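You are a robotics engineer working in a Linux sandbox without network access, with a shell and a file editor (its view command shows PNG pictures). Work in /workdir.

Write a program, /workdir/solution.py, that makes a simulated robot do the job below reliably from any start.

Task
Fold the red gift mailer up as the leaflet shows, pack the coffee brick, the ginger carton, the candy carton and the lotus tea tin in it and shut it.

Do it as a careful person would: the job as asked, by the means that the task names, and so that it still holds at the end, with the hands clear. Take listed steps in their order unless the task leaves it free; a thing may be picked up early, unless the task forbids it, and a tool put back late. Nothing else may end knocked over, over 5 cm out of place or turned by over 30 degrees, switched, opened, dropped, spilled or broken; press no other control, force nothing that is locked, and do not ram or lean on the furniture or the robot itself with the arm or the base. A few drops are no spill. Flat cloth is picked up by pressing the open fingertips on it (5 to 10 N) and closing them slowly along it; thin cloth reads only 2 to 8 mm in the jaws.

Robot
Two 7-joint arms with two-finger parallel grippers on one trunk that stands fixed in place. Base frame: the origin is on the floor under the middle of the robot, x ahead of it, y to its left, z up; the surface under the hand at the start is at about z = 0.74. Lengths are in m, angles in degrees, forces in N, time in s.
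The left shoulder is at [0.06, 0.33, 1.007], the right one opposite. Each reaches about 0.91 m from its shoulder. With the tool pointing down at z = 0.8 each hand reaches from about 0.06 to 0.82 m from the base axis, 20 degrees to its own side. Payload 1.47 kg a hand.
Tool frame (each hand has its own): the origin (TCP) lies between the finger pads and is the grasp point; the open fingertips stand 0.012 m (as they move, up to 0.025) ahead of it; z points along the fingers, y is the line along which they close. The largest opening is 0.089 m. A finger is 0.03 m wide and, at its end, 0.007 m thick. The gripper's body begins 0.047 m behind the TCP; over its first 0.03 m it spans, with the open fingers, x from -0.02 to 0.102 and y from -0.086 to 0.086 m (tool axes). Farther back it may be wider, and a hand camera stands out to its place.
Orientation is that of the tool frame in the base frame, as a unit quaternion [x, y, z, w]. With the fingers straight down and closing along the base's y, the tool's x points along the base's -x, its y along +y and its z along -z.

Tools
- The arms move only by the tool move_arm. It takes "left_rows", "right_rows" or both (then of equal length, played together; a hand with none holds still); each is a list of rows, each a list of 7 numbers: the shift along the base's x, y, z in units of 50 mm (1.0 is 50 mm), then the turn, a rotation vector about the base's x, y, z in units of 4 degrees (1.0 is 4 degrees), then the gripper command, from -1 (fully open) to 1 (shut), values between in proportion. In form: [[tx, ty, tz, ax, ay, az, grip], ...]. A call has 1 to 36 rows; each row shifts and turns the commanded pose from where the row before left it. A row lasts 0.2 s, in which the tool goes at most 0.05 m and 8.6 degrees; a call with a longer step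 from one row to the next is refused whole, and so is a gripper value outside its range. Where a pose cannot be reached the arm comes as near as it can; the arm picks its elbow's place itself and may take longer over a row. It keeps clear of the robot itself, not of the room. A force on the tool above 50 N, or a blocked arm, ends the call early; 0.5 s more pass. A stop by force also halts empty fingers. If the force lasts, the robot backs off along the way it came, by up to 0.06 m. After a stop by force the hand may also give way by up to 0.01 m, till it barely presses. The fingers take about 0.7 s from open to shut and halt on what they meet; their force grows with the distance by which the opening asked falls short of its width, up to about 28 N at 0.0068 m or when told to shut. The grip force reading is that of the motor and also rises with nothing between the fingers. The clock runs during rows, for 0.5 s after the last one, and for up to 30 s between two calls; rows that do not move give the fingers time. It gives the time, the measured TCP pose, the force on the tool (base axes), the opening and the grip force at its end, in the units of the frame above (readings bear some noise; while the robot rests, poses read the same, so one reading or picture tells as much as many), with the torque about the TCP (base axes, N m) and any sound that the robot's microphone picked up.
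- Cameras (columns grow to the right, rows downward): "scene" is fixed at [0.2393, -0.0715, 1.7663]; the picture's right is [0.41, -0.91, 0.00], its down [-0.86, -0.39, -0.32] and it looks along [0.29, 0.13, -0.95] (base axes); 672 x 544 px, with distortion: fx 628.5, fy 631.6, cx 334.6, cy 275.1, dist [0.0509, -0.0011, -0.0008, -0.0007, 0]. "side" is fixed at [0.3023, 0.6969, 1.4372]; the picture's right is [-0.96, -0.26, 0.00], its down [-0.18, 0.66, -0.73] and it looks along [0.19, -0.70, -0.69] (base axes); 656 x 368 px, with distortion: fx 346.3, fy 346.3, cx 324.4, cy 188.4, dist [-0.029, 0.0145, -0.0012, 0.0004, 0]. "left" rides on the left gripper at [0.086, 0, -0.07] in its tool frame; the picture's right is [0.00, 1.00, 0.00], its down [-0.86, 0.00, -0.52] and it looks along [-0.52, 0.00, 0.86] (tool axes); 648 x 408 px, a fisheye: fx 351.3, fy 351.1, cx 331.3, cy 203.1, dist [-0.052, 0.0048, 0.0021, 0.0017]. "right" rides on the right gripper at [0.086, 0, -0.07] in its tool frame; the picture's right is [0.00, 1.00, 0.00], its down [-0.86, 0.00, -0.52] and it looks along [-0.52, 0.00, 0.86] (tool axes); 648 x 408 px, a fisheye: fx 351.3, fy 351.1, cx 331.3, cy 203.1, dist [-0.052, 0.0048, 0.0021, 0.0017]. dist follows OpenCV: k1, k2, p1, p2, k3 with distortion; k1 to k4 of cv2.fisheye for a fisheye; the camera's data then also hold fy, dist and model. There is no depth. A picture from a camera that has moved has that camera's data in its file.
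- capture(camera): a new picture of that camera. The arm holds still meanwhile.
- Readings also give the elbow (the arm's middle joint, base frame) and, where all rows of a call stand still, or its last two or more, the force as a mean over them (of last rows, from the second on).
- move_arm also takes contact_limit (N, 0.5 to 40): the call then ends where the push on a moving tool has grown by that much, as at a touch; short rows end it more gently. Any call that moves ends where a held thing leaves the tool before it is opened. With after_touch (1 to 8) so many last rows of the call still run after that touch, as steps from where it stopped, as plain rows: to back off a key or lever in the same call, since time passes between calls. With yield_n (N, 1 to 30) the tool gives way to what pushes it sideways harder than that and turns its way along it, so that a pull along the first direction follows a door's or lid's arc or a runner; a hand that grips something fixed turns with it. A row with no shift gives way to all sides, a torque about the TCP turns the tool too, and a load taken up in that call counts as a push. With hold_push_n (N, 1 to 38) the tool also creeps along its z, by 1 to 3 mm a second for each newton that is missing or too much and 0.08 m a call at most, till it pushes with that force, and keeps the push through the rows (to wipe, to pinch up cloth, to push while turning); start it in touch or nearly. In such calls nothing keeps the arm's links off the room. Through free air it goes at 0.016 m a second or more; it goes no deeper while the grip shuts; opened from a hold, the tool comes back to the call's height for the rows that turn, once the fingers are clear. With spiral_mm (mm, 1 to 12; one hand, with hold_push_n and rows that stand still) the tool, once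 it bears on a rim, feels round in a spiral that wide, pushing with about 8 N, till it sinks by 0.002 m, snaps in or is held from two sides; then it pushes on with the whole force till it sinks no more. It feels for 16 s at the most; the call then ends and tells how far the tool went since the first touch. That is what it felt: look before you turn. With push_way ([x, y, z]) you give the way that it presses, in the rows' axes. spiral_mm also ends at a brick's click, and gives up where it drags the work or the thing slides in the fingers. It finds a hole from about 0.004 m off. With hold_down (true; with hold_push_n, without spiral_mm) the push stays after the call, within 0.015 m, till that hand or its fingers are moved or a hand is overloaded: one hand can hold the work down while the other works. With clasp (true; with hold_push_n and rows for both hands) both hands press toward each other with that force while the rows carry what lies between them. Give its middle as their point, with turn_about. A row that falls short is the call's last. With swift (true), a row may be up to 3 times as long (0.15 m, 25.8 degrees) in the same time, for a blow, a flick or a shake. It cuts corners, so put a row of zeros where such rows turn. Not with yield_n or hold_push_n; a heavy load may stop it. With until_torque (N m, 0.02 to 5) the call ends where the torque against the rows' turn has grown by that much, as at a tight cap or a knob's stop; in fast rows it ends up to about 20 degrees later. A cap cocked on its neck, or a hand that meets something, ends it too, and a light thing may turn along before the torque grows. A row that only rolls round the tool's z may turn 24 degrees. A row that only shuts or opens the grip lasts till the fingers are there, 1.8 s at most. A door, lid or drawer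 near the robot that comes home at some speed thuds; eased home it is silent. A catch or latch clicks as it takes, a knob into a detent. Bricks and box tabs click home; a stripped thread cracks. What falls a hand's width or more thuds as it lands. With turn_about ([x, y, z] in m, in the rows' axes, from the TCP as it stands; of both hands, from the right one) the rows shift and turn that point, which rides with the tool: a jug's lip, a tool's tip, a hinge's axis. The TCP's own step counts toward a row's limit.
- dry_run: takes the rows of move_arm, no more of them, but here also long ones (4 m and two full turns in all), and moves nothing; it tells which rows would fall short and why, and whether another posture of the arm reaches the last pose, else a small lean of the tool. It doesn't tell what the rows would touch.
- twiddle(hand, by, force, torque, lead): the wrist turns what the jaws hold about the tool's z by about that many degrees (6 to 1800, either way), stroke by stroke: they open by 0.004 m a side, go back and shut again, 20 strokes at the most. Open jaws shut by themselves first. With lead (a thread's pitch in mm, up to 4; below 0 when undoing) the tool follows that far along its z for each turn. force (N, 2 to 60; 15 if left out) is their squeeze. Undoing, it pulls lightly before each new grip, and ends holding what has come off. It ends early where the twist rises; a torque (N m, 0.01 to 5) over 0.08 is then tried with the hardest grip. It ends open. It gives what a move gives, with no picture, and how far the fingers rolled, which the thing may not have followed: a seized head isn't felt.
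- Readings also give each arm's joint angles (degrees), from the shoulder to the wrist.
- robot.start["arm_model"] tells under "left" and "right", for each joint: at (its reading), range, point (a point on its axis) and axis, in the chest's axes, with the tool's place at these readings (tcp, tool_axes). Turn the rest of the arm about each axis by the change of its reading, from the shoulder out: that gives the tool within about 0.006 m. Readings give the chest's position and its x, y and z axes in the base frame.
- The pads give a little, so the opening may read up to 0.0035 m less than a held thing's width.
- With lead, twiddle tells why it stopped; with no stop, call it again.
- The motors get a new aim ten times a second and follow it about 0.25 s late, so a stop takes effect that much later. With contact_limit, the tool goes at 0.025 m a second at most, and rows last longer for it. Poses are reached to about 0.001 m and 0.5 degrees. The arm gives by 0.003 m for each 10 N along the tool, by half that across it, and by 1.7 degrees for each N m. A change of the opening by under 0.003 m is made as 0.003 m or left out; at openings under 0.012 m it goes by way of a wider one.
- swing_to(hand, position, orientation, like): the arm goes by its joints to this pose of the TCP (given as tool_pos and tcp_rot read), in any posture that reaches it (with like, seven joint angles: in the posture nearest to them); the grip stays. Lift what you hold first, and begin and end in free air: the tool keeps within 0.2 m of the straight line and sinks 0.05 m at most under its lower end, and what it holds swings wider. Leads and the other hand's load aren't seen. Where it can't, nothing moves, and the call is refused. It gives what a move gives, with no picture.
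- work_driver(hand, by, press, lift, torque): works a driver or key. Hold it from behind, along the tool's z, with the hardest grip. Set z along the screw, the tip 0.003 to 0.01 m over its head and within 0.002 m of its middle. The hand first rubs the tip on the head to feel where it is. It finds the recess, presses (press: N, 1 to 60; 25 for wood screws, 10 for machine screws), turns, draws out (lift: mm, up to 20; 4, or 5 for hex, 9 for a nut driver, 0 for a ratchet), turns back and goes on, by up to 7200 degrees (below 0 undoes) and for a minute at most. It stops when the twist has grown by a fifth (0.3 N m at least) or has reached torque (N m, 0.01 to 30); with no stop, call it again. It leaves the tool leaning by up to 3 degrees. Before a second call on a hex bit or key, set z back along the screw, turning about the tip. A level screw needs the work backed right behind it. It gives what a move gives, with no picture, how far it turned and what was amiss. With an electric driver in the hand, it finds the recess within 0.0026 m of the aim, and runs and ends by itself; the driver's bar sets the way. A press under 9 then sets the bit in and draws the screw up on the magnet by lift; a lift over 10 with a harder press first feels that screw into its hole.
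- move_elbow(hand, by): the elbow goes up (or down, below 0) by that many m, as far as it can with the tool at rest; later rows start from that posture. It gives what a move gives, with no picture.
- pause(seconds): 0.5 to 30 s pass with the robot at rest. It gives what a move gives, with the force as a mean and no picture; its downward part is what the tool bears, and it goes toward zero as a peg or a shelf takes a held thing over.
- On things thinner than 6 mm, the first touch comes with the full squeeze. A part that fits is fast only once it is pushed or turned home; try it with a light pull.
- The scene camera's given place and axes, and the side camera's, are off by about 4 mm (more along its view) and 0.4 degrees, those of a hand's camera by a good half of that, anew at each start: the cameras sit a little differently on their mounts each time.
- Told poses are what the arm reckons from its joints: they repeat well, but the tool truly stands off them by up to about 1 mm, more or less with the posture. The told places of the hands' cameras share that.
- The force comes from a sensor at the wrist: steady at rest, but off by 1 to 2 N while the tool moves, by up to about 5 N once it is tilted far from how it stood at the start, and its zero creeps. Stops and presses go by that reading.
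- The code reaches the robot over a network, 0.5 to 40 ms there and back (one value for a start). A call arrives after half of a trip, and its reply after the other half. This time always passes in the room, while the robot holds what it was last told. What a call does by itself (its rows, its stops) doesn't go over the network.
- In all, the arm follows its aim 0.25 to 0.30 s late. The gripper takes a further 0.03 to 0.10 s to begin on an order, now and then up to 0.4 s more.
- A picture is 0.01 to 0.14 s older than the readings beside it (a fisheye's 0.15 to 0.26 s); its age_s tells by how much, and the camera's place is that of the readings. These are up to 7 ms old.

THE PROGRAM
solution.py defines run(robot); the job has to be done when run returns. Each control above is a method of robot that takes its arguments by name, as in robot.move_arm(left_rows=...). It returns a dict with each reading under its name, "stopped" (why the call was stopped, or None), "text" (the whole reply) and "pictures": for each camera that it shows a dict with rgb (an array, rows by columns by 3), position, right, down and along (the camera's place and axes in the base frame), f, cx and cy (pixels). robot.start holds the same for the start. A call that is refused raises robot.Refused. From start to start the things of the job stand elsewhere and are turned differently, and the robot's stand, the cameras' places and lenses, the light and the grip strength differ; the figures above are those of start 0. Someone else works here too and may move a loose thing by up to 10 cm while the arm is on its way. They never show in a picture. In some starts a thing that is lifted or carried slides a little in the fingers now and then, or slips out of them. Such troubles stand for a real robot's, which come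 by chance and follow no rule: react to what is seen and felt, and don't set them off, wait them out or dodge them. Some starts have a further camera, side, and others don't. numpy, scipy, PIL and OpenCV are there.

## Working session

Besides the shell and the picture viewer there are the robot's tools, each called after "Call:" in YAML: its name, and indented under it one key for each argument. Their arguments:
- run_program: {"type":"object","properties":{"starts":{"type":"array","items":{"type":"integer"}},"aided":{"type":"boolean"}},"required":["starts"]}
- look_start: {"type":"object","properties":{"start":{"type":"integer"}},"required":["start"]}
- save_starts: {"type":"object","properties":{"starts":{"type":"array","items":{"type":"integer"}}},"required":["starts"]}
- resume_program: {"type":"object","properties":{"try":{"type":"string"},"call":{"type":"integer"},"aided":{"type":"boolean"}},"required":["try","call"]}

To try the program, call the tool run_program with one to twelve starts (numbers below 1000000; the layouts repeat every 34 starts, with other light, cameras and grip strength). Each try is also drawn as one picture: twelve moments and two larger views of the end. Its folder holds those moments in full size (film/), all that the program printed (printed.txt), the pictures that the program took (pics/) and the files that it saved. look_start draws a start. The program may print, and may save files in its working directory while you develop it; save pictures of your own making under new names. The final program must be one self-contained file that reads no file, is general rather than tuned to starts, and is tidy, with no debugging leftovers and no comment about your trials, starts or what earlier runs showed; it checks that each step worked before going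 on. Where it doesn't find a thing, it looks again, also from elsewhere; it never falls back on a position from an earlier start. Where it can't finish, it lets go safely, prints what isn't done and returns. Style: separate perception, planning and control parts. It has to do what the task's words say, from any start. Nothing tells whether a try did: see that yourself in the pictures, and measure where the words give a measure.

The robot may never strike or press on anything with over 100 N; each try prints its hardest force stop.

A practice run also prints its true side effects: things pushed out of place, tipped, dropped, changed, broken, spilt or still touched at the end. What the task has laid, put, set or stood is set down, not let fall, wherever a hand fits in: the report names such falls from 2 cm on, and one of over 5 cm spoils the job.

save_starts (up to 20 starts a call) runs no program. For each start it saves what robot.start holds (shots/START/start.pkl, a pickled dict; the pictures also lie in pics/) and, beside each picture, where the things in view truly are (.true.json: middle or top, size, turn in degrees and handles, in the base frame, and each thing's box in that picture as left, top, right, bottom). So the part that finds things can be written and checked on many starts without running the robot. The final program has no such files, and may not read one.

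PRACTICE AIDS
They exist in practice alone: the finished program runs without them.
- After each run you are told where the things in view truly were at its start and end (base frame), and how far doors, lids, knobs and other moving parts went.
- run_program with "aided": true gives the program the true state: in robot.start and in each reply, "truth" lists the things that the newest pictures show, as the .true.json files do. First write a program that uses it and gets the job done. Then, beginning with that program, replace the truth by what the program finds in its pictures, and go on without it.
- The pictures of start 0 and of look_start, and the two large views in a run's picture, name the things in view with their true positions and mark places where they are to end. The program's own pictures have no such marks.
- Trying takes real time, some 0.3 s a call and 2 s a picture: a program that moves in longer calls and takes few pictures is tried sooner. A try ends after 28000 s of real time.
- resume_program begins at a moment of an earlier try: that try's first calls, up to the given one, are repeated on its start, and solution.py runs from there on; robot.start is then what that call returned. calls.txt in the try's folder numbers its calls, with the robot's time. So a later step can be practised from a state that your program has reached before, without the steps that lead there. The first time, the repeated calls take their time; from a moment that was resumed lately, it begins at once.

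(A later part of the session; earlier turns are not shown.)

Call:
run_program:
  starts: [3,7,12,17,30,48]
  aided: true

```text
start 3: the program ran to its end; ended at 683 s after 576 calls; force stops 0; side effects: none; picture: runs/056_start3/film.png
truly, at the start (base frame, m): red gift mailer middle [0.539, -0.19, 0.741], turned 129.0 degrees; coffee brick middle [0.421, 0.136, 0.753], turned 49.0 degrees; red gift mailer inside top [0.536, -0.192, 0.743], turned 129.0 degrees; ginger carton middle [0.53, 0.198, 0.752], turned 96.0 degrees; candy carton middle [0.464, -0.486, 0.751], turned 3.0 degrees; lotus tea tin middle [0.558, -0.474, 0.753], turned 152.0 degrees; red gift mailer left lid wing middle [0.47, -0.391, 0.741], turned to 0.0 degrees (shut 90.0, open 0.0); red gift mailer left back ear middle [0.549, -0.344, 0.741], turned to 0.0 degrees (shut 90.0, open 0.0); red gift mailer lid middle [0.4, -0.301, 0.741], turned to -0.0 degrees (shut 90.0, open 0.0); red gift mailer back wall middle [0.469, -0.246, 0.741], turned to -0.0 degrees (shut 90.0, open 0.0); red gift mailer tuck flap middle [0.334, -0.354, 0.741], turned to -0.0 degrees (shut 90.0, open 0.0); red gift mailer left outer wall middle [0.622, -0.294, 0.741], turned to -0.0 degrees (shut 90.0, open 0.0); red gift mailer right inner wall middle [0.415, -0.035, 0.741], turned to 0.0 degrees (shut 90.0, open 0.0); red gift mailer left wall top middle [0.643, -0.319, 0.741], turned to 0.0 degrees (shut 90.0, open 0.0); red gift mailer right front ear middle [0.529, -0.036, 0.741], turned to -0.0 degrees (shut 90.0, open 0.0); red gift mailer right wall top middle [0.435, -0.06, 0.741], turned to 0.0 degrees (shut 90.0, open 0.0)
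truly, at the end (base frame, m): red gift mailer right wall top middle [0.488, -0.105, 0.8], turned to 91.6 degrees (shut 90.0, open 0.0); red gift mailer left wall top middle [0.49, 0.095, 0.8], turned to 92.9 degrees (shut 90.0, open 0.0); red gift mailer right outer wall middle [0.488, -0.109, 0.771], turned to 89.5 degrees (shut 90.0, open 0.0); red gift mailer right lid wing middle [0.488, -0.098, 0.777], turned to 88.9 degrees (shut 90.0, open 0.0); red gift mailer left outer wall middle [0.49, 0.098, 0.771], turned to 89.5 degrees (shut 90.0, open 0.0); red gift mailer left lid wing middle [0.49, 0.087, 0.777], turned to 88.9 degrees (shut 90.0, open 0.0); red gift mailer right inner wall middle [0.488, -0.102, 0.771], turned to 87.8 degrees (shut 90.0, open 0.0); red gift mailer left inner wall middle [0.49, 0.091, 0.771], turned to 86.4 degrees (shut 90.0, open 0.0); red gift mailer lid middle [0.49, -0.005, 0.799], turned to 90.4 degrees (shut 90.0, open 0.0); red gift mailer tuck flap middle [0.431, -0.004, 0.771], turned to 89.1 degrees (shut 90.0, open 0.0); red gift mailer front wall middle [0.428, -0.004, 0.771], turned to 89.4 degrees (shut 90.0, open 0.0); red gift mailer back wall middle [0.549, -0.006, 0.771], turned to 91.0 degrees (shut 90.0, open 0.0)
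truly, parts that move: red gift mailer left lid wing turns from 90 (shut) to 0 (open) degrees: 0 at the start, -0.5 to 91.8 on the way, 88.9 at the end; red gift mailer left back ear turns from 90 (shut) to 0 (open) degrees: 0 at the start, -1.1 to 153 on the way, 89.5 at the end; red gift mailer lid turns from 90 (shut) to 0 (open) degrees: -0 at the start, -29.9 to 90.4 on the way, 90.4 at the end; red gift mailer back wall turns from 90 (shut) to 0 (open) degrees: -0 at the start, -0.7 to 102.9 on the way, 91 at the end; red gift mailer tuck flap turns from 90 (shut) to 0 (open) degrees: -0 at the start, -0.2 to 115.7 on the way, 89.1 at the end; red gift mailer left outer wall turns from 90 (shut) to 0 (open) degrees: -0 at the start, -0.4 to 90.5 on the way, 89.5 at the end; red gift mailer right inner wall turns from 90 (shut) to 0 (open) degrees: 0 at the start, 0 to 109.3 on the way, 87.8 at the end; red gift mailer left wall top turns from 90 (shut) to 0 (open) degrees: 0 at the start, 0 to 98.2 on the way, 92.9 at the end
-89.0, 0) Ro=90 Rt=92 Ri=88 Lo=90 Lt=93 Li=86 rf=90 lf=90 rw=93 lw=91
     l F[2.1 2.3 7.3] w2.8 -2 34 52 151 -136 98 158 | r F[ 2.9 -2.8  0.8] w2.8 -8 36 55 153 -139 99 157
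[presser on] t 646.9 ([0.491, -0.008, 0.741], -90.0, 0) B=91 L=42 T=64 Lo=90 Lt=93 Li=86 lf=90 lb=90 rw=87 lw=92
     l F[0.6 0.6 4.9] w2.8 -2 35 52 151 -136 99 158 | r F[ 3.2 -0.4  3.8] w50.0 48 31 -20 95 20 62 20
[lid half] t 659.4 ([0.489, -0.008, 0.741], -90.0, 0) F=90 B=91 L=47 T=63 Rt=92 Lt=93 rb=90 lb=90 rw=88 lw=88
     l F[0.5 0.2 0.5] w0.0 -35 28 95 139 -84 58 25 | r F[ 2.6 -1.6  5.6] w50.4 49 30 -21 97 19 60 20
[tuck pushed] t 662.0 ([0.489, -0.008, 0.741], -90.0, 0) F=90 B=91 L=50 T=116 Rt=92 Lt=93 lf=90 lb=90 rw=88 lw=88
     l F[-2.7  1.1  2.5] w0.0 -25 31 80 135 -92 56 26 | r F[ 1.7 -0.3  3.6] w50.0 49 30 -20 98 19 59 20
[tuck in] t 664.0 ([0.49, -0.006, 0.741], -91.0, 0) F=90 B=91 L=66 T=106 Rt=92 Ri=88 Lt=93 rb=90 rw=88 lw=88
     l F[-3.7  1.  -1.2] w0.0 -21 33 76 136 -95 56 30 | r F[ 2.3 -5.  11.7] w51.2 51 29 -21 102 19 54 21
   >> 665.7 stopped in row 3 (right hand): the held thing left the tool; the commanded pose is now the measured one
[guide off] t 668.2 ([0.489, -0.005, 0.741], -91.0, 0) F=89 B=91 L=72 T=102 Rt=92 Ri=88 Lt=93 rb=90 rw=88 lw=88
     l F[-0.1  0.2  0.3] w0.0 -84 51 126 159 -87 63 7 | r F[-0.2  0.3  2.6] w49.6 51 29 -20 102 19 54 21
   miss right 669.8 [ 1.1 -1.9  7.2] F 6.5 ["right joints allow a turn about the tool's z of: [170.0, -240.0]"]
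[pressed] t 669.8 ([0.489, -0.005, 0.741], -91.0, 0) F=89 B=91 L=82 T=97 Rt=92 Ri=88 Lt=93 rb=90 rw=89 lw=89
     l F[0.1 0.  0.1] w0.0 -84 51 126 159 -87 63 7 | r F[-0.9 -1.9  6.2] w50.4 51 30 -20 102 19 53 21
   miss right 671.0 [ 1.4 -2.4  3.6] F 0.3 ["right joints allow a turn about the tool's z of: [180.0, -210.0]"]
[pressed front] t 677.6 ([0.489, -0.005, 0.741], -91.0, 0) F=89 B=91 L=90 T=89 Rt=92 Ri=88 Lt=93 Li=86 rw=89 lw=89
     l F[0.2 0.1 0.4] w0.0 -84 51 126 159 -87 63 7 | r F[-1.9  0.   3.9] w49.6 55 23 -19 113 17 47 24
[shut] t 679.4 ([0.489, -0.005, 0.741], -91.0, 0) F=89 B=91 L=90 T=89 Rt=92 Ri=88 Lt=93 Li=86 rw=89 lw=89
     l F[ 0.3 -0.2  0.4] w0.0 -84 51 126 159 -87 63 7 | r F[ 0.4 -0.3  0. ] w49.2 55 17 -20 110 14 55 28
   see mailer [489.4  -6.1 -90.9] err [ 0.4 -1.1  0.1] L=91(90) n 393 0.73
[end] t 682.6 None F=89 B=91 L=90 T=89 Ro=90 Rt=92 Ri=88 Lo=90 Lt=93 Li=86 rw=89 lw=89
     l F[-0.3  0.7  0.1] w0.0 -84 83 113 123 -42 76 -46 | r F[ 1.2 -1.2 -0.7] w49.2 52 -15 -56 125 29 69 -104

start 7: the program ran to its end; ended at 581 s after 469 calls; force stops 0; side effects: none; picture: runs/056_start7/film.png
truly, at the start (base frame, m): red gift mailer middle [0.567, -0.007, 0.741], turned -70.0 degrees; coffee brick middle [0.785, 0.269, 0.753], turned 36.0 degrees; red gift mailer inside top [0.571, -0.006, 0.743], turned -70.0 degrees; ginger carton middle [0.66, 0.332, 0.752], turned -46.0 degrees; candy carton middle [0.513, -0.334, 0.751], turned -48.0 degrees; lotus tea tin middle [0.808, -0.222, 0.753], turned 106.0 degrees; red gift mailer left inner wall middle [0.498, 0.178, 0.741], turned to 0.0 degrees (shut 90.0, open 0.0); red gift mailer left front ear middle [0.44, 0.081, 0.741], turned to -0.0 degrees (shut 90.0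, open 0.0); red gift mailer left wall top middle [0.509, 0.148, 0.741], turned to 0.0 degrees (shut 90.0, open 0.0); red gift mailer left outer wall middle [0.521, 0.117, 0.741], turned to -0.0 degrees (shut 90.0, open 0.0); red gift mailer right front ear middle [0.528, -0.157, 0.741], turned to -0.0 degrees (shut 90.0, open 0.0); red gift mailer front wall middle [0.483, -0.039, 0.741], turned to 0.0 degrees (shut 90.0, open 0.0); red gift mailer left back ear middle [0.606, 0.143, 0.741], turned to 0.0 degrees (shut 90.0, open 0.0); red gift mailer right outer wall middle [0.614, -0.132, 0.741], turned to -0.0 degrees (shut 90.0, open 0.0); red gift mailer right wall top middle [0.625, -0.163, 0.741], turned to 0.0 degrees (shut 90.0, open 0.0); red gift mailer right inner wall middle [0.636, -0.193, 0.741], turned to 0.0 degrees (shut 90.0, open 0.0)
truly, at the end (base frame, m): red gift mailer right wall top middle [0.486, -0.102, 0.8], turned to 91.3 degrees (shut 90.0, open 0.0); red gift mailer left wall top middle [0.499, 0.098, 0.8], turned to 93.0 degrees (shut 90.0, open 0.0); red gift mailer right outer wall middle [0.486, -0.105, 0.771], turned to 89.5 degrees (shut 90.0, open 0.0); red gift mailer left outer wall middle [0.499, 0.102, 0.771], turned to 89.5 degrees (shut 90.0, open 0.0); red gift mailer right lid wing middle [0.487, -0.094, 0.776], turned to 88.9 degrees (shut 90.0, open 0.0); red gift mailer left lid wing middle [0.498, 0.091, 0.776], turned to 88.9 degrees (shut 90.0, open 0.0); red gift mailer right inner wall middle [0.486, -0.098, 0.771], turned to 88.0 degrees (shut 90.0, open 0.0); red gift mailer left inner wall middle [0.498, 0.094, 0.771], turned to 86.3 degrees (shut 90.0, open 0.0); red gift mailer lid middle [0.493, -0.002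, 0.798], turned to 91.1 degrees (shut 90.0, open 0.0); red gift mailer front wall middle [0.432, 0.002, 0.771], turned to 89.4 degrees (shut 90.0, open 0.0); red gift mailer tuck flap middle [0.435, 0.002, 0.77], turned to 88.4 degrees (shut 90.0, open 0.0); red gift mailer back wall middle [0.552, -0.005, 0.771], turned to 91.0 degrees (shut 90.0, open 0.0)
truly, parts that move: red gift mailer left inner wall turns from 90 (shut) to 0 (open) degrees: 0 at the start, 0 to 109.3 on the way, 86.3 at the end; red gift mailer left front ear turns from 90 (shut) to 0 (open) degrees: -0 at the start, -6.7 to 157.7 on the way, 89.5 at the end; red gift mailer left wall top turns from 90 (shut) to 0 (open) degrees: 0 at the start, 0 to 98.2 on the way, 93 at the end; red gift mailer left outer wall turns from 90 (shut) to 0 (open) degrees: -0 at the start, -0 to 90.5 on the way, 89.5 at the end; red gift mailer right front ear turns from 90 (shut) to 0 (open) degrees: -0 at the start, -28.1 to 155.6 on the way, 89.5 at the end; red gift mailer front wall turns from 90 (shut) to 0 (open) degrees: 0 at the start, 0 to 139.2 on the way, 89.4 at the end; red gift mailer left back ear turns from 90 (shut) to 0 (open) degrees: 0 at the start, -1 to 155.1 on the way, 89.5 at the end; red gift mailer right outer wall turns from 90 (shut) to 0 (open) degrees: -0 at the start, -0 to 90.5 on the way, 89.5 at the end
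 101 152 | r F[ 0.1 -1.6 -1.7] w2.6 -2 35 52 150 -133 99 159
   miss right 545.8 [3.  0.  4.1] F 4.9 ["right joints allow a turn about the tool's z of: [160.0, -240.0]"]
[presser on] t 545.8 ([0.497, -0.002, 0.741], -92.0, 0) B=91 L=41 T=64 Lo=90 Lt=93 Li=86 lf=90 lb=90 rw=87 lw=92
     l F[0.  0.5 3.4] w2.6 -15 42 58 153 -147 101 152 | r F[3.2 0.  3.7] w50.2 41 31 -12 93 15 61 25
[lid half] t 559.1 ([0.492, -0.002, 0.741], -93.0, 0) F=90 B=91 L=46 T=63 Rt=91 Lt=93 rb=90 lb=90 rw=88 lw=88
     l F[0.  0.  0.6] w0.0 -37 38 98 140 -90 64 23 | r F[ 2.  -1.4  6.1] w50.5 42 30 -12 96 14 59 26
[tuck pushed] t 561.8 ([0.492, -0.002, 0.741], -93.0, 0) F=90 B=91 L=49 T=116 Rt=91 Lt=93 rf=90 lb=90 rw=88 lw=88
     l F[-2.7  0.6  1.7] w0.0 -30 40 85 136 -97 62 24 | r F[ 1.  -0.6  4.8] w50.5 42 30 -12 96 14 58 26
[tuck in] t 563.6 ([0.493, -0.002, 0.741], -94.0, 0) F=90 B=91 L=62 T=111 Rt=91 Lt=93 rf=90 rb=90 rw=88 lw=88
     l F[-3.6  0.3 -1.5] w0.0 -27 41 82 138 -100 62 27 | r F[ 1.8 -5.9 13.9] w52.1 43 28 -12 100 14 53 26
   >> 565.2 stopped in row 3 (right hand): the held thing left the tool; the commanded pose is now the measured one
[guide off] t 566.9 ([0.492, -0.002, 0.741], -94.0, 0) F=89 B=91 L=69 T=103 Rt=91 Lt=93 rb=90 lb=90 rw=88 lw=88
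     l F[ 0.2 -0.6  0.4] w0.0 -84 57 122 160 -91 65 2 | r F[ 0.2 -0.1  4.1] w49.5 43 28 -12 101 14 53 26
   miss right 568.6 [ 2.9 -1.4  8.8] F 8.1 ["right joints allow a turn about the tool's z of: [170.0, -240.0]"]
[pressed] t 568.6 ([0.492, -0.002, 0.741], -94.0, 0) F=89 B=91 L=80 T=98 Rt=91 Lt=93 rb=90 lb=90 rw=89 lw=89
     l F[ 0.1 -0.5  0.6] w0.0 -84 57 122 160 -91 65 2 | r F[-1.6 -2.5  7.5] w50.5 43 29 -12 101 14 52 26
   miss right 569.8 [ 3.  -0.9  6.1] F 0.2 ["right joints allow a turn about the tool's z of: [170.0, -250.0]"]
[pressed front] t 576.5 ([0.492, -0.002, 0.741], -94.0, 0) F=89 B=91 L=91 T=88 Rt=91 Ri=88 Lt=93 Li=86 rw=89 lw=89
     l F[ 0.1 -0.4  0.6] w0.0 -84 57 122 160 -91 65 2 | r F[-1.2  0.1  3.9] w49.5 46 22 -10 113 13 47 30
[shut] t 577.5 ([0.492, -0.002, 0.741], -94.0, 0) F=89 B=91 L=91 T=88 Rt=91 Ri=88 Lt=93 Li=86 rw=89 lw=89
     l F[ 0.3 -0.4  0.5] w0.0 -84 57 122 160 -91 65 2 | r F[ 0.   0.2 -0.4] w49.2 46 17 -11 110 11 55 32
   see mailer [491.7  -2.  -93.5] err [-0.3  0.   0.5] L=86(91) n 255 0.84
[end] t 580.7 None F=89 B=91 L=91 T=88 Ro=90 Rt=91 Ri=88 Lo=90 Lt=93 Li=86 rw=89 lw=89
     l F[0.2 0.1 0. ] w0.0 -80 84 112 119 -43 79 -48 | r F[-0.7  0.2 -0.2] w49.2 40 -15 -45 127 32 68 -104

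start 12: the program crashed; ended at 417 s after 344 calls; force stops 0; side effects: none; picture: runs/056_start12/film.png
truly, at the start (base frame, m): red gift mailer middle [0.46, -0.071, 0.741], turned -56.0 degrees; coffee brick middle [0.492, 0.305, 0.753], turned -157.0 degrees; red gift mailer inside top [0.463, -0.069, 0.743], turned -56.0 degrees; ginger carton middle [0.364, 0.209, 0.752], turned -158.0 degrees; candy carton middle [0.297, -0.385, 0.751], turned -113.0 degrees; lotus tea tin middle [0.499, -0.377, 0.753], turned 34.0 degrees; red gift mailer left back ear middle [0.463, 0.083, 0.741], turned to 0.0 degrees (shut 90.0, open 0.0); red gift mailer left outer wall middle [0.386, 0.039, 0.741], turned to -0.0 degrees (shut 90.0, open 0.0); red gift mailer left wall top middle [0.368, 0.067, 0.741], turned to 0.0 degrees (shut 90.0, open 0.0); red gift mailer left lid wing middle [0.546, 0.123, 0.741], turned to 0.0 degrees (shut 90.0, open 0.0); red gift mailer left inner wall middle [0.35, 0.094, 0.741], turned to 0.0 degrees (shut 90.0, open 0.0); red gift mailer right front ear middle [0.456, -0.226, 0.741], turned to -0.0 degrees (shut 90.0, open 0.0); red gift mailer back wall middle [0.535, -0.021, 0.741], turned to -0.0 degrees (shut 90.0, open 0.0); red gift mailer lid middle [0.608, 0.027, 0.741], turned to -0.0 degrees (shut 90.0, open 0.0); red gift mailer right outer wall middle [0.533, -0.182, 0.741], turned to -0.0 degrees (shut 90.0, open 0.0); red gift mailer right wall top middle [0.551, -0.209, 0.741], turned to 0.0 degrees (shut 90.0, open 0.0)
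truly, at the end (base frame, m): red gift mailer middle [0.488, 0.0, 0.741], turned -90.0 degrees; coffee brick middle [0.463, 0.035, 0.756], turned -90.0 degrees; red gift mailer inside top [0.492, 0.0, 0.743], turned -90.0 degrees; ginger carton middle [0.39, 0.304, 0.752], turned -91.0 degrees; candy carton middle [0.297, -0.385, 0.751], turned -113.0 degrees; lotus tea tin middle [0.496, -0.419, 0.753], turned -85.0 degrees; red gift mailer left lid wing middle [0.559, 0.113, 0.86], turned to 0.2 degrees (shut 90.0, open 0.0); red gift mailer right lid wing middle [0.558, -0.114, 0.86], turned to 1.4 degrees (shut 90.0, open 0.0); red gift mailer left wall top middle [0.488, 0.1, 0.8], turned to 93.1 degrees (shut 90.0, open 0.0); red gift mailer right wall top middle [0.488, -0.101, 0.8], turned to 91.6 degrees (shut 90.0, open 0.0); red gift mailer left outer wall middle [0.488, 0.103, 0.771], turned to 89.5 degrees (shut 90.0, open 0.0); red gift mailer right outer wall middle [0.488, -0.104, 0.771], turned to 89.5 degrees (shut 90.0, open 0.0); red gift mailer left inner wall middle [0.488, 0.096, 0.771], turned to 86.2 degrees (shut 90.0, open 0.0); red gift mailer right inner wall middle [0.488, -0.097, 0.771], turned to 87.7 degrees (shut 90.0, open 0.0); red gift mailer tuck flap middle [0.571, 0.0, 0.943], turned to -0.0 degrees (shut 90.0, open 0.0); red gift mailer lid middle [0.558, 0.0, 0.859], turned to -7.6 degrees (shut 90.0, open 0.0)
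truly, parts that move: red gift mailer left back ear turns from 90 (shut) to 0 (open) degrees: 0 at the start, -1.1 to 152.9 on the way, 89.5 at the end; red gift mailer left outer wall turns from 90 (shut) to 0 (open) degrees: -0 at the start, -0 to 90.5 on the way, 89.5 at the end; red gift mailer left wall top turns from 90 (shut) to 0 (open) degrees: 0 at the start, 0 to 98.2 on the way, 93.1 at the end; red gift mailer left lid wing turns from 90 (shut) to 0 (open) degrees: 0 at the start, 0 to 0.2 on the way, 0.2 at the end; red gift mailer left inner wall turns from 90 (shut) to 0 (open) degrees: 0 at the start, 0 to 109.8 on the way, 86.2 at the end; red gift mailer right front ear turns from 90 (shut) to 0 (open) degrees: -0 at the start, -29.3 to 156.7 on the way, 89.5 at the end; red gift mailer back wall turns from 90 (shut) to 0 (open) degrees: -0 at the start, -0.7 to 103.1 on the way, 89.2 at the end; red gift mailer lid turns from 90 (shut) to 0 (open) degrees: -0 at the start, -27 to 20.2 on the way, -7.6 at the end

     l F[-0.4  0.1 -0.3] w28.3 -44 62 88 119 -65 75 -108 | r F[-0.3  0.5  0.1] w9.7 -42 64 82 120 -70 71 -107
   >> 381.9 heard: click, click
[seated 47] t 385.7 ([0.489, -0.001, 0.742], -90.0, 0) Ro=90 Rt=93 Ri=88 Lo=90 Lt=94 Li=86 rf=90 lf=90 rb=90 lb=90
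     l F[-6.1  5.3 26.8] w0.0 -42 62 86 119 -67 73 -108 | r F[ 0.5 -0.6 -0.2] w9.7 -42 64 82 120 -70 71 -107
   see mailer [488.9   0.3 -90.1] err [-0.1  1.3 -0.1] L=-8(-8) n 584 0.95
[tray] t 392.2 ([0.489, -0.001, 0.741], -90.0, 0) L=-8 Ro=90 Rt=92 Ri=88 Lo=90 Lt=93 Li=86
     l F[-0.5 -0.6 -0.1] w0.0 -93 72 120 138 -42 78 -129 | r F[-0.3  1.   0. ] w29.6 -93 71 121 138 -41 78 -130
   see coffee brick [575.5 304.5  88.7] err [ 0.5  1.5 -1.3] n 31 0.72 like 0.85
[gripped coffee brick] t 402.3 ([0.489, -0.001, 0.741], -90.0, 0) B=89 L=-8 Ro=90 Rt=92 Lo=90 Lt=93 Li=86
     l F[-0.4 -0.1  1.1] w78.3 -69 70 79 123 -88 63 -127 | r F[-0.4  0.8  0.1] w29.6 -93 72 121 138 -41 78 -130
[gate coffee brick] t 404.9 ([0.489, -0.001, 0.741], -90.0, 0) F=89 Ro=90 Rt=92 Ri=88 Lo=90 Lt=93 Li=86 lf=90
     l F[-0.2 -0.2 -0.9] w78.3 -87 64 94 149 -84 64 -116 | r F[-0.4  0.8  0.3] w29.6 -93 72 121 138 -41 78 -130
   see mailer [488.9   0.3 -90. ] err [-0.1  1.3 -0. ] L=-8(?) n 420 0.96
[over coffee brick] t 408.3 ([0.489, -0.001, 0.741], -90.0, 0) F=89 B=89 L=-8 Ro=90 Rt=92 Ri=88 Lo=90 Lt=93 Li=86
     l F[-0.5 -0.2 -0.6] w78.3 -33 58 81 124 -80 65 -91 | r F[-0.4  0.7  0.4] w29.6 -93 72 121 138 -41 78 -130
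   >> 410.9 stopped in row 10 (left hand): the force on the tool changed by as much as was asked; the commanded pose now lies on the row's line, as far along as the tool got
set down at [-0.2 -0.2 -1.2] [ 0.  -0.3  0.4]
[put coffee brick] t 413.9 ([0.488, 0.0, 0.741], -90.0, 0) F=89 B=89 L=-8 Rt=92 Ri=88 Lo=90 Lt=93 Li=86
     l F[-0.1  0.1 -0.3] w84.4 -37 54 89 123 -72 69 -94 | r F[-0.1  0.8  0.5] w29.6 -93 72 121 138 -41 78 -130
Traceback (most recent call last):
  File "solution.py", line 1677, in run
    try: main(ARMS)
         ~~~~^^^^^^
  File "solution.py", line 1694, in main
    for name in SLOTS: pack(arms,eyes,name)
                       ~~~~^^^^^^^^^^^^^^^^
  File "solution.py", line 1495, in pack
    side = side_of(eyes.goods[name])
                   ~~~~~~~~~~^^^^^^
KeyError: 'candy carton'

start 17: the program ran to its end; ended at 619 s after 510 calls; force stops 0; side effects: none; picture: runs/056_start17/film.png
truly, at the start (base frame, m): red gift mailer middle [0.642, -0.044, 0.741], turned 89.0 degrees; coffee brick middle [0.385, 0.282, 0.753], turned -152.0 degrees; red gift mailer inside top [0.638, -0.043, 0.743], turned 89.0 degrees; ginger carton middle [0.601, 0.307, 0.752], turned -127.0 degrees; candy carton middle [0.384, -0.369, 0.751], turned -85.0 degrees; lotus tea tin middle [0.582, -0.35, 0.753], turned 77.0 degrees; red gift mailer right lid wing middle [0.466, 0.075, 0.741], turned to 0.0 degrees (shut 90.0, open 0.0); red gift mailer left lid wing middle [0.46, -0.153, 0.741], turned to 0.0 degrees (shut 90.0, open 0.0); red gift mailer right back ear middle [0.557, 0.085, 0.741], turned to 0.0 degrees (shut 90.0, open 0.0); red gift mailer left back ear middle [0.55, -0.168, 0.741], turned to 0.0 degrees (shut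 90.0, open 0.0); red gift mailer lid middle [0.464, -0.039, 0.741], turned to -0.0 degrees (shut 90.0, open 0.0); red gift mailer tuck flap middle [0.379, -0.037, 0.741], turned to -0.0 degrees (shut 90.0, open 0.0); red gift mailer right inner wall middle [0.648, 0.155, 0.741], turned to 0.0 degrees (shut 90.0, open 0.0); red gift mailer right wall top middle [0.647, 0.122, 0.741], turned to 0.0 degrees (shut 90.0, open 0.0); red gift mailer right outer wall middle [0.646, 0.089, 0.741], turned to -0.0 degrees (shut 90.0, open 0.0); red gift mailer back wall middle [0.552, -0.041, 0.741], turned to -0.0 degrees (shut 90.0, open 0.0)
truly, at the end (base frame, m): red gift mailer middle [0.391, -0.002, 0.741], turned -88.0 degrees; coffee brick middle [0.367, 0.034, 0.756], turned -89.0 degrees; candy carton middle [0.378, -0.049, 0.754], turned -87.0 degrees; lotus tea tin middle [0.424, 0.049, 0.756], turned 136.0 degrees; red gift mailer right lid wing middle [0.415, -0.108, 0.849], turned to 49.1 degrees (shut 90.0, open 0.0); red gift mailer left lid wing middle [0.41, 0.106, 0.85], turned to 43.0 degrees (shut 90.0, open 0.0); red gift mailer right wall top middle [0.394, -0.102, 0.8], turned to 92.2 degrees (shut 90.0, open 0.0); red gift mailer left wall top middle [0.389, 0.098, 0.8], turned to 91.2 degrees (shut 90.0, open 0.0); red gift mailer tuck flap middle [0.378, -0.002, 0.909], turned to 65.3 degrees (shut 90.0, open 0.0); red gift mailer right outer wall middle [0.394, -0.106, 0.771], turned to 89.5 degrees (shut 90.0, open 0.0); red gift mailer lid middle [0.428, -0.001, 0.855], turned to 22.5 degrees (shut 90.0, open 0.0); red gift mailer left outer wall middle [0.389, 0.101, 0.771], turned to 89.5 degrees (shut 90.0, open 0.0); red gift mailer left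 inner wall middle [0.389, 0.094, 0.771], turned to 88.1 degrees (shut 90.0, open 0.0); red gift mailer back wall middle [0.451, 0.0, 0.771], turned to 90.9 degrees (shut 90.0, open 0.0); red gift mailer front wall middle [0.331, -0.004, 0.771], turned to 89.5 degrees (shut 90.0, open 0.0)
truly, parts that move: red gift mailer right lid wing turns from 90 (shut) to 0 (open) degrees: 0 at the start, -0.3 to 91.6 on the way, 49.1 at the end; red gift mailer left lid wing turns from 90 (shut) to 0 (open) degrees: 0 at the start, -0.1 to 92.2 on the way, 43 at the end; red gift mailer right back ear turns from 90 (shut) to 0 (open) degrees: 0 at the start, -4.9 to 151 on the way, 89.5 at the end; red gift mailer left back ear turns from 90 (shut) to 0 (open) degrees: 0 at the start, -1 to 153.3 on the way, 89.5 at the end; red gift mailer lid turns from 90 (shut) to 0 (open) degrees: -0 at the start, -27.6 to 41.7 on the way, 22.5 at the end; red gift mailer tuck flap turns from 90 (shut) to 0 (open) degrees: -0 at the start, -0 to 113.2 on the way, 65.3 at the end; red gift mailer right inner wall turns from 90 (shut) to 0 (open) degrees: 0 at the start, 0 to 110.4 on the way, 87.1 at the end; red gift mailer right wall top turns from 90 (shut) to 0 (open) degrees: 0 at the start, 0 to 97.7 on the way, 92.2 at the end
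-48 31 83 130 -79 46 88 | r F[-0.2  0.7 -2. ] w3.1 -45 24 79 130 -75 40 89
[lid tipped] t 572.1 ([0.493, 0.002, 0.741], -91.0, 0) Ro=90 Rt=92 Ri=87 Lo=90 Lt=91 Li=88 rf=90 lf=90 rw=92 lw=92
     l F[ 3.2 -3.7  2.3] w2.9 -8 36 56 152 -140 99 156 | r F[-0.9 -0.4 -0.1] w3.1 -4 35 54 151 -136 99 158
   miss right 581.9 [ 2.3 -1.1  5. ] F 5.8 ["right joints allow a turn about the tool's z of: [170.0, -210.0]"]
[presser on] t 581.9 ([0.492, 0.003, 0.741], -91.0, 0) B=91 L=41 T=64 Lo=90 Lt=91 Li=88 lf=90 lb=90 rw=87 lw=92
     l F[ 1.2 -3.2  1.7] w2.9 -8 37 55 153 -140 100 157 | r F[4.4 0.2 3.7] w50.4 50 32 -21 94 20 62 20
[lid half] t 596.7 ([0.454, -0.006, 0.741], -75.0, 0) F=90 B=91 L=23 T=63 Rt=92 Ri=87 Lt=91 rb=90 rw=50 lw=53
     l F[ 1.4 -1.5  0.9] w0.0 -44 15 100 141 -77 45 22 | r F[2.  0.1 1. ] w49.9 50 31 -21 96 20 59 21
[tuck pushed] t 599.4 ([0.453, -0.007, 0.741], -76.0, 0) F=90 B=91 L=13 T=102 Lo=90 Lt=91 Li=88 lf=90 rw=50 lw=53
     l F[-2.1 -0.4  1.5] w0.0 -22 20 73 136 -87 45 26 | r F[4.1 0.9 2. ] w49.9 50 31 -21 96 20 59 21
[tuck in] t 601.2 ([0.448, -0.006, 0.741], -77.0, 0) F=90 B=91 L=20 T=113 Lo=90 Lt=91 Li=88 lf=90 rw=50 lw=53
     l F[-1.  -1.8  1.5] w0.0 -18 23 70 137 -90 46 30 | r F[ 5.3 -0.5  4.4] w51.2 52 30 -21 102 20 53 21
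[guide off] t 603.1 ([0.44, -0.005, 0.741], -80.0, 0) B=91 L=20 T=65 Rt=92 Ri=87 Lt=91 rb=90 lb=90 rw=50 lw=43
     l F[ 1.3 -1.   0.3] w0.0 -89 50 128 160 -86 59 4 | r F[ 0.8  0.1 -0.3] w49.9 52 30 -21 102 20 53 21
[pressed] t 605.5 ([0.436, -0.005, 0.741], -81.0, 0) B=91 L=20 T=65 Rt=92 Ri=87 Lt=91 rb=90 lb=90 rw=50 lw=43
     l F[ 1.5 -1.6  0.9] w0.0 -89 50 128 160 -86 59 5 | r F[ 0.3  0.5 -0.8] w49.9 52 31 -21 102 20 52 21
[pressed front] t 612.7 ([0.392, -0.002, 0.741], -88.0, 0) B=91 L=22 T=65 Rt=92 Lt=91 Li=88 rb=90 lb=90 rw=49 lw=43
     l F[ 1.4 -1.6  1.1] w0.0 -89 50 128 160 -86 59 5 | r F[ 0.   0.3 -0.1] w49.9 56 23 -20 113 18 47 24
[shut] t 613.8 ([0.391, -0.002, 0.741], -88.0, 0) B=91 L=22 T=65 Rt=92 Lo=90 Lt=91 Li=88 lb=90 rw=49 lw=43
     l F[ 1.5 -1.6  0.9] w0.0 -89 50 128 160 -86 59 5 | r F[ 0.   0.4 -1.1] w49.9 56 17 -21 110 14 56 28
   see mailer [431.6  -2.4 -88.2] err [40.6 -0.4 -0.2] L=66(22) n 41 0.84
   see mailer [391.8  -2.4 -88.3] err [ 0.8 -0.4 -0.3] L=87(22) n 300 0.91
[end] t 617.8 ([0.391, -0.002, 0.741], -88.0, 0) F=90 B=91 L=22 T=65 Ro=90 Rt=92 Lo=90 Lt=91 Li=88 rw=49 lw=43
     l F[-0.7 -0.7 -1.3] w0.0 -85 81 112 123 -40 75 -49 | r F[ 0.4  0.  -1.4] w49.9 57 -19 -58 126 26 66 -101

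start 30: the program ran to its end; ended at 587 s after 480 calls; force stops 0; side effects: none; picture: runs/056_start30/film.png
truly, at the start (base frame, m): red gift mailer middle [0.453, 0.03, 0.741], turned -85.0 degrees; coffee brick middle [0.485, 0.332, 0.753], turned 109.0 degrees; red gift mailer inside top [0.457, 0.03, 0.743], turned -85.0 degrees; ginger carton middle [0.606, 0.28, 0.752], turned -112.0 degrees; candy carton middle [0.518, -0.255, 0.751], turned 124.0 degrees; lotus tea tin middle [0.696, -0.305, 0.753], turned 53.0 degrees; red gift mailer right wall top middle [0.468, -0.135, 0.742], turned to -0.0 degrees (shut 90.0, open 0.0); red gift mailer right outer wall middle [0.465, -0.102, 0.742], turned to -0.0 degrees (shut 90.0, open 0.0); red gift mailer right inner wall middle [0.472, -0.167, 0.742], turned to -0.0 degrees (shut 90.0, open 0.0); red gift mailer right front ear middle [0.376, -0.105, 0.742], turned to -0.0 degrees (shut 90.0, open 0.0); red gift mailer right back ear middle [0.553, -0.088, 0.741], turned to 0.0 degrees (shut 90.0, open 0.0); red gift mailer front wall middle [0.363, 0.022, 0.742], turned to 0.0 degrees (shut 90.0, open 0.0); red gift mailer back wall middle [0.542, 0.039, 0.741], turned to 0.0 degrees (shut 90.0, open 0.0); red gift mailer right lid wing middle [0.642, -0.066, 0.742], turned to 0.0 degrees (shut 90.0, open 0.0); red gift mailer left wall top middle [0.437, 0.195, 0.742], turned to -0.0 degrees (shut 90.0, open 0.0); red gift mailer left inner wall middle [0.434, 0.227, 0.742], turned to -0.0 degrees (shut 90.0, open 0.0)
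truly, at the end (base frame, m): red gift mailer left wall top middle [0.495, 0.104, 0.8], turned to 92.1 degrees (shut 90.0, open 0.0); red gift mailer right wall top middle [0.482, -0.096, 0.8], turned to 92.0 degrees (shut 90.0, open 0.0); red gift mailer left outer wall middle [0.495, 0.107, 0.771], turned to 89.5 degrees (shut 90.0, open 0.0); red gift mailer right outer wall middle [0.482, -0.1, 0.771], turned to 89.5 degrees (shut 90.0, open 0.0); red gift mailer left lid wing middle [0.494, 0.096, 0.777], turned to 88.9 degrees (shut 90.0, open 0.0); red gift mailer right lid wing middle [0.482, -0.089, 0.777], turned to 88.9 degrees (shut 90.0, open 0.0); red gift mailer left inner wall middle [0.495, 0.1, 0.771], turned to 87.2 degrees (shut 90.0, open 0.0); red gift mailer right inner wall middle [0.482, -0.093, 0.771], turned to 87.3 degrees (shut 90.0, open 0.0); red gift mailer lid middle [0.489, 0.004, 0.799], turned to 90.8 degrees (shut 90.0, open 0.0); red gift mailer tuck flap middle [0.431, 0.007, 0.77], turned to 88.8 degrees (shut 90.0, open 0.0); red gift mailer front wall middle [0.428, 0.007, 0.771], turned to 89.2 degrees (shut 90.0, open 0.0); red gift mailer back wall middle [0.548, 0.0, 0.771], turned to 91.2 degrees (shut 90.0, open 0.0); leaflet middle [0.848, 0.047, 0.873], turned -96.0 degrees
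truly, parts that move: red gift mailer right wall top turns from 90 (shut) to 0 (open) degrees: -0 at the start, -0 to 98.1 on the way, 92 at the end; red gift mailer right outer wall turns from 90 (shut) to 0 (open) degrees: -0 at the start, -0 to 90.5 on the way, 89.5 at the end; red gift mailer right inner wall turns from 90 (shut) to 0 (open) degrees: -0 at the start, -0 to 103.8 on the way, 87.3 at the end; red gift mailer right front ear turns from 90 (shut) to 0 (open) degrees: -0 at the start, -29.8 to 157 on the way, 89.5 at the end; red gift mailer right back ear turns from 90 (shut) to 0 (open) degrees: 0 at the start, -6.8 to 152.9 on the way, 89.5 at the end; red gift mailer front wall turns from 90 (shut) to 0 (open) degrees: 0 at the start, 0 to 139.5 on the way, 89.2 at the end; red gift mailer back wall turns from 90 (shut) to 0 (open) degrees: 0 at the start, -0.7 to 105.1 on the way, 91.2 at the end; red gift mailer right lid wing turns from 90 (shut) to 0 (open) degrees: 0 at the start, 0 to 91.9 on the way, 88.9 at the end
41], -92.0, 0) Ro=90 Rt=92 Ri=87 Lo=90 Lt=92 Li=87 rf=90 lf=90 rw=92 lw=92
     l F[-0.2  0.6  1.5] w2.8 -12 38 56 153 -144 99 155 | r F[ 1.9 -0.9  2. ] w2.8 -1 35 52 150 -133 98 158
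[presser on] t 551.2 ([0.495, 0.003, 0.741], -92.0, 0) B=91 L=41 T=64 Lo=90 Lt=92 Li=87 lf=90 lb=90 rw=87 lw=92
     l F[-2.   0.2  2.8] w2.8 -11 38 56 153 -144 99 155 | r F[2.8 0.3 5.7] w50.0 41 31 -11 93 15 61 25
[lid half] t 564.0 ([0.488, 0.003, 0.741], -94.0, 0) F=90 B=91 L=45 T=63 Rt=92 Lt=92 rb=90 lb=90 rw=88 lw=87
     l F[ 0.  -0.2 -0.3] w0.0 -42 27 99 141 -85 55 22 | r F[ 2.1 -0.6  6.8] w50.4 42 30 -12 96 14 58 26
[tuck pushed] t 566.6 ([0.488, 0.003, 0.741], -94.0, 0) F=90 B=91 L=47 T=119 Rt=92 Lt=92 rf=90 rb=90 rw=88 lw=88
     l F[-3.2 -1.7  1.2] w0.0 -29 29 81 137 -92 52 24 | r F[1.2 0.1 5.5] w50.4 42 30 -11 96 14 58 26
[tuck in] t 569.0 ([0.489, 0.004, 0.741], -94.0, 0) F=90 B=91 L=62 T=113 Rt=92 Lt=92 rf=90 rb=90 rw=88 lw=88
     l F[-3.8 -0.1 -2.6] w0.0 -25 31 77 138 -95 52 28 | r F[ 1.5 -4.3 15.7] w51.2 43 29 -12 100 14 54 27
   >> 570.7 stopped in row 3 (right hand): the held thing left the tool; the commanded pose is now the measured one
[guide off] t 572.5 ([0.488, 0.004, 0.741], -94.0, 0) F=89 B=91 L=70 T=102 Rt=92 Ri=87 Lt=92 rb=90 rw=88 lw=88
     l F[-0.3 -0.5 -0.3] w0.0 -89 52 126 160 -88 59 2 | r F[-0.2  0.6  3.6] w49.2 43 29 -12 100 14 54 27
   miss right 574.1 [ 2.1 -2.7  8.2] F 8.8 ["right joints allow a turn about the tool's z of: [170.0, -240.0]"]
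[pressed] t 574.1 ([0.488, 0.004, 0.741], -94.0, 0) F=89 B=91 L=81 T=97 Rt=92 Ri=87 Lt=92 rb=90 rw=89 lw=89
     l F[ 0.  -0.4 -0.7] w0.0 -89 52 126 160 -88 59 2 | r F[-2.2 -1.5  8.4] w50.4 43 30 -11 101 14 53 27
   miss right 575.5 [ 2.4 -1.8  4.8] F 1.1 ["right joints allow a turn about the tool's z of: [170.0, -250.0]"]
[pressed front] t 582.1 ([0.488, 0.004, 0.741], -94.0, 0) F=89 B=91 L=91 T=89 Rt=92 Ri=87 Lt=92 Li=87 rw=89 lw=89
     l F[-0.1 -0.4 -0.6] w0.0 -89 52 126 160 -88 59 2 | r F[-0.7  0.3  5.2] w49.2 47 23 -10 112 13 47 30
[shut] t 583.2 ([0.488, 0.004, 0.741], -94.0, 0) F=89 B=91 L=91 T=89 Rt=92 Ri=87 Lt=92 Li=87 rw=89 lw=89
     l F[ 0.1 -0.7 -0.5] w0.0 -89 52 126 160 -88 59 2 | r F[0.1 0.5 0.6] w48.8 46 17 -11 110 11 55 32
   see mailer [488.8   4.3 -93.6] err [0.8 0.3 0.4] L=83(91) n 432 0.83
[end] t 586.4 None F=89 B=91 L=91 T=89 Ro=90 Rt=92 Ri=87 Lo=90 Lt=92 Li=87 rw=89 lw=89
     l F[-0.8 -0.2 -0.1] w0.0 -83 80 111 120 -40 77 -51 | r F[0.3 0.6 0.7] w49.2 40 -15 -44 127 32 68 -104

start 48: the program ran to its end; ended at 610 s after 498 calls; force stops 0; side effects: none; picture: runs/056_start48/film.png
truly, at the start (base frame, m): red gift mailer middle [0.586, -0.164, 0.741], turned 12.0 degrees; coffee brick middle [0.655, 0.185, 0.753], turned -91.0 degrees; red gift mailer inside top [0.586, -0.161, 0.743], turned 12.0 degrees; ginger carton middle [0.421, 0.185, 0.752], turned -165.0 degrees; candy carton middle [0.411, -0.457, 0.751], turned -121.0 degrees; lotus tea tin middle [0.388, -0.312, 0.753], turned 17.0 degrees; red gift mailer tuck flap middle [0.532, 0.093, 0.741], turned to -0.0 degrees (shut 90.0, open 0.0); red gift mailer left inner wall middle [0.393, -0.206, 0.741], turned to 0.0 degrees (shut 90.0, open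 0.0); red gift mailer left wall top middle [0.424, -0.199, 0.741], turned to 0.0 degrees (shut 90.0, open 0.0); red gift mailer left lid wing middle [0.438, -0.012, 0.741], turned to 0.0 degrees (shut 90.0, open 0.0); red gift mailer left outer wall middle [0.456, -0.192, 0.741], turned to -0.0 degrees (shut 90.0, open 0.0); red gift mailer lid middle [0.549, 0.01, 0.741], turned to -0.0 degrees (shut 90.0, open 0.0); red gift mailer left front ear middle [0.481, -0.278, 0.741], turned to -0.0 degrees (shut 90.0, open 0.0); red gift mailer left back ear middle [0.444, -0.104, 0.741], turned to 0.0 degrees (shut 90.0, open 0.0); red gift mailer back wall middle [0.568, -0.076, 0.741], turned to -0.0 degrees (shut 90.0, open 0.0); red gift mailer right lid wing middle [0.661, 0.035, 0.741], turned to 0.0 degrees (shut 90.0, open 0.0)
truly, at the end (base frame, m): red gift mailer right wall top middle [0.486, -0.099, 0.8], turned to 91.6 degrees (shut 90.0, open 0.0); red gift mailer left wall top middle [0.493, 0.102, 0.8], turned to 93.0 degrees (shut 90.0, open 0.0); red gift mailer right outer wall middle [0.486, -0.102, 0.771], turned to 89.5 degrees (shut 90.0, open 0.0); red gift mailer right lid wing middle [0.487, -0.091, 0.777], turned to 88.9 degrees (shut 90.0, open 0.0); red gift mailer left outer wall middle [0.493, 0.105, 0.771], turned to 89.5 degrees (shut 90.0, open 0.0); red gift mailer left lid wing middle [0.493, 0.094, 0.777], turned to 88.9 degrees (shut 90.0, open 0.0); red gift mailer right inner wall middle [0.486, -0.095, 0.771], turned to 87.7 degrees (shut 90.0, open 0.0); red gift mailer left inner wall middle [0.493, 0.098, 0.771], turned to 86.3 degrees (shut 90.0, open 0.0); red gift mailer lid middle [0.49, 0.001, 0.799], turned to 90.8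 degrees (shut 90.0, open 0.0); red gift mailer tuck flap middle [0.432, 0.003, 0.77], turned to 88.7 degrees (shut 90.0, open 0.0); red gift mailer front wall middle [0.429, 0.003, 0.771], turned to 89.3 degrees (shut 90.0, open 0.0); red gift mailer back wall middle [0.55, -0.001, 0.771], turned to 91.1 degrees (shut 90.0, open 0.0)
truly, parts that move: red gift mailer tuck flap turns from 90 (shut) to 0 (open) degrees: -0 at the start, -0 to 115.1 on the way, 88.7 at the end; red gift mailer left inner wall turns from 90 (shut) to 0 (open) degrees: 0 at the start, 0 to 109.9 on the way, 86.3 at the end; red gift mailer left wall top turns from 90 (shut) to 0 (open) degrees: 0 at the start, 0 to 98.2 on the way, 93 at the end; red gift mailer left lid wing turns from 90 (shut) to 0 (open) degrees: 0 at the start, -0.4 to 92.1 on the way, 88.9 at the end; red gift mailer left outer wall turns from 90 (shut) to 0 (open) degrees: -0 at the start, -0 to 90.5 on the way, 89.5 at the end; red gift mailer lid turns from 90 (shut) to 0 (open) degrees: -0 at the start, -28 to 90.8 on the way, 90.8 at the end; red gift mailer left front ear turns from 90 (shut) to 0 (open) degrees: -0 at the start, -6.7 to 157.3 on the way, 89.5 at the end; red gift mailer left back ear turns from 90 (shut) to 0 (open) degrees: 0 at the start, -1 to 153.8 on the way, 89.5 at the end

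[presser on] t 574.7 ([0.493, 0.002, 0.741], -91.0, 0) B=91 L=41 T=64 Lo=90 Lt=93 Li=86 lf=90 lb=90 rw=87 lw=92
     l F[-0.6 -0.1  2.3] w2.9 -8 37 55 153 -141 100 156 | r F[3.7 0.3 3.1] w49.9 47 32 -18 93 19 62 22
[lid half] t 587.6 ([0.49, 0.001, 0.741], -92.0, 0) F=90 B=91 L=48 T=64 Rt=92 Lt=93 rb=90 lb=90 rw=88 lw=88
     l F[ 0.3 -0.3 -0.8] w0.0 -44 18 99 141 -79 47 22 | r F[ 2.6 -0.2  4.3] w50.4 48 31 -18 96 18 60 22
[tuck pushed] t 590.2 ([0.49, 0.001, 0.741], -92.0, 0) F=90 B=91 L=50 T=115 Rt=92 Lt=93 rb=90 lb=90 rw=88 lw=88
     l F[-3.1 -0.4  1.1] w0.0 -24 22 75 137 -88 45 25 | r F[1.9 0.1 3.6] w49.9 48 30 -18 96 18 59 22
   miss right 592.1 [ 5.3 -2.3  9.7] F 13.7 ["left joints allow a turn about the tool's z of: [200.0, -140.0]", "right joints allow a turn about the tool's z of: [170.0, -240.0]"]
[tuck in] t 592.1 ([0.49, 0.001, 0.741], -92.0, 0) F=90 B=91 L=63 T=110 Rt=92 Lt=93 rf=90 rb=90 rw=88 lw=88
     l F[-3.4 -0.1 -2.2] w0.0 -20 24 71 137 -92 47 30 | r F[ 2.8 -4.1 12.8] w52.0 49 29 -18 100 18 54 23
   >> 593.7 stopped in row 3 (right hand): the held thing left the tool; the commanded pose is now the measured one
[guide off] t 595.7 ([0.49, 0.001, 0.741], -92.0, 0) F=89 B=91 L=71 T=102 Rt=92 Lt=93 rb=90 lb=90 rw=88 lw=88
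     l F[ 0.3  0.1 -0.2] w0.0 -90 50 128 160 -86 58 3 | r F[ 0.1 -0.2  3.7] w50.4 49 29 -18 101 18 54 23
   miss right 597.4 [ 2.6 -1.2  7.8] F 6.6 ["right joints allow a turn about the tool's z of: [170.0, -240.0]"]
[pressed] t 597.4 ([0.49, 0.001, 0.741], -92.0, 0) F=89 B=91 L=82 T=97 Rt=92 Ri=88 Lt=93 rb=90 rw=89 lw=89
     l F[ 0.  -0.2 -0.6] w0.0 -90 50 128 160 -86 58 3 | r F[-1.1 -1.6  6.3] w51.2 49 30 -18 101 18 53 23
   miss right 598.6 [ 2.8 -1.   5.4] F 0.6 ["right joints allow a turn about the tool's z of: [170.0, -250.0]"]
[pressed front] t 605.3 ([0.49, 0.001, 0.741], -92.0, 0) F=89 B=91 L=91 T=89 Rt=92 Ri=88 Lt=93 Li=86 rw=89 lw=89
     l F[ 0.2 -0.2 -0.6] w0.0 -90 50 128 160 -86 58 3 | r F[ 0.6 -0.1  4.3] w50.4 53 23 -17 113 17 47 27
[shut] t 606.4 ([0.49, 0.001, 0.741], -92.0, 0) F=89 B=91 L=91 T=89 Rt=92 Ri=88 Lt=93 Li=86 rw=89 lw=89
     l F[ 0.4 -0.1 -0.6] w0.0 -90 50 128 160 -86 58 3 | r F[ 0.5  0.2 -0.9] w49.9 53 17 -18 110 13 55 29
   see mailer [491.    2.1 -92.2] err [ 1.   1.1 -0.2] L=86(91) n 491 0.88
[end] t 609.6 None F=89 B=91 L=91 T=89 Ro=90 Rt=92 Ri=88 Lo=90 Lt=93 Li=86 rw=89 lw=89
     l F[-0.8  0.9 -2.3] w0.0 -84 80 111 122 -39 75 -50 | r F[-0.2 -0.2 -1.5] w49.9 50 -17 -53 126 30 67 -103
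```

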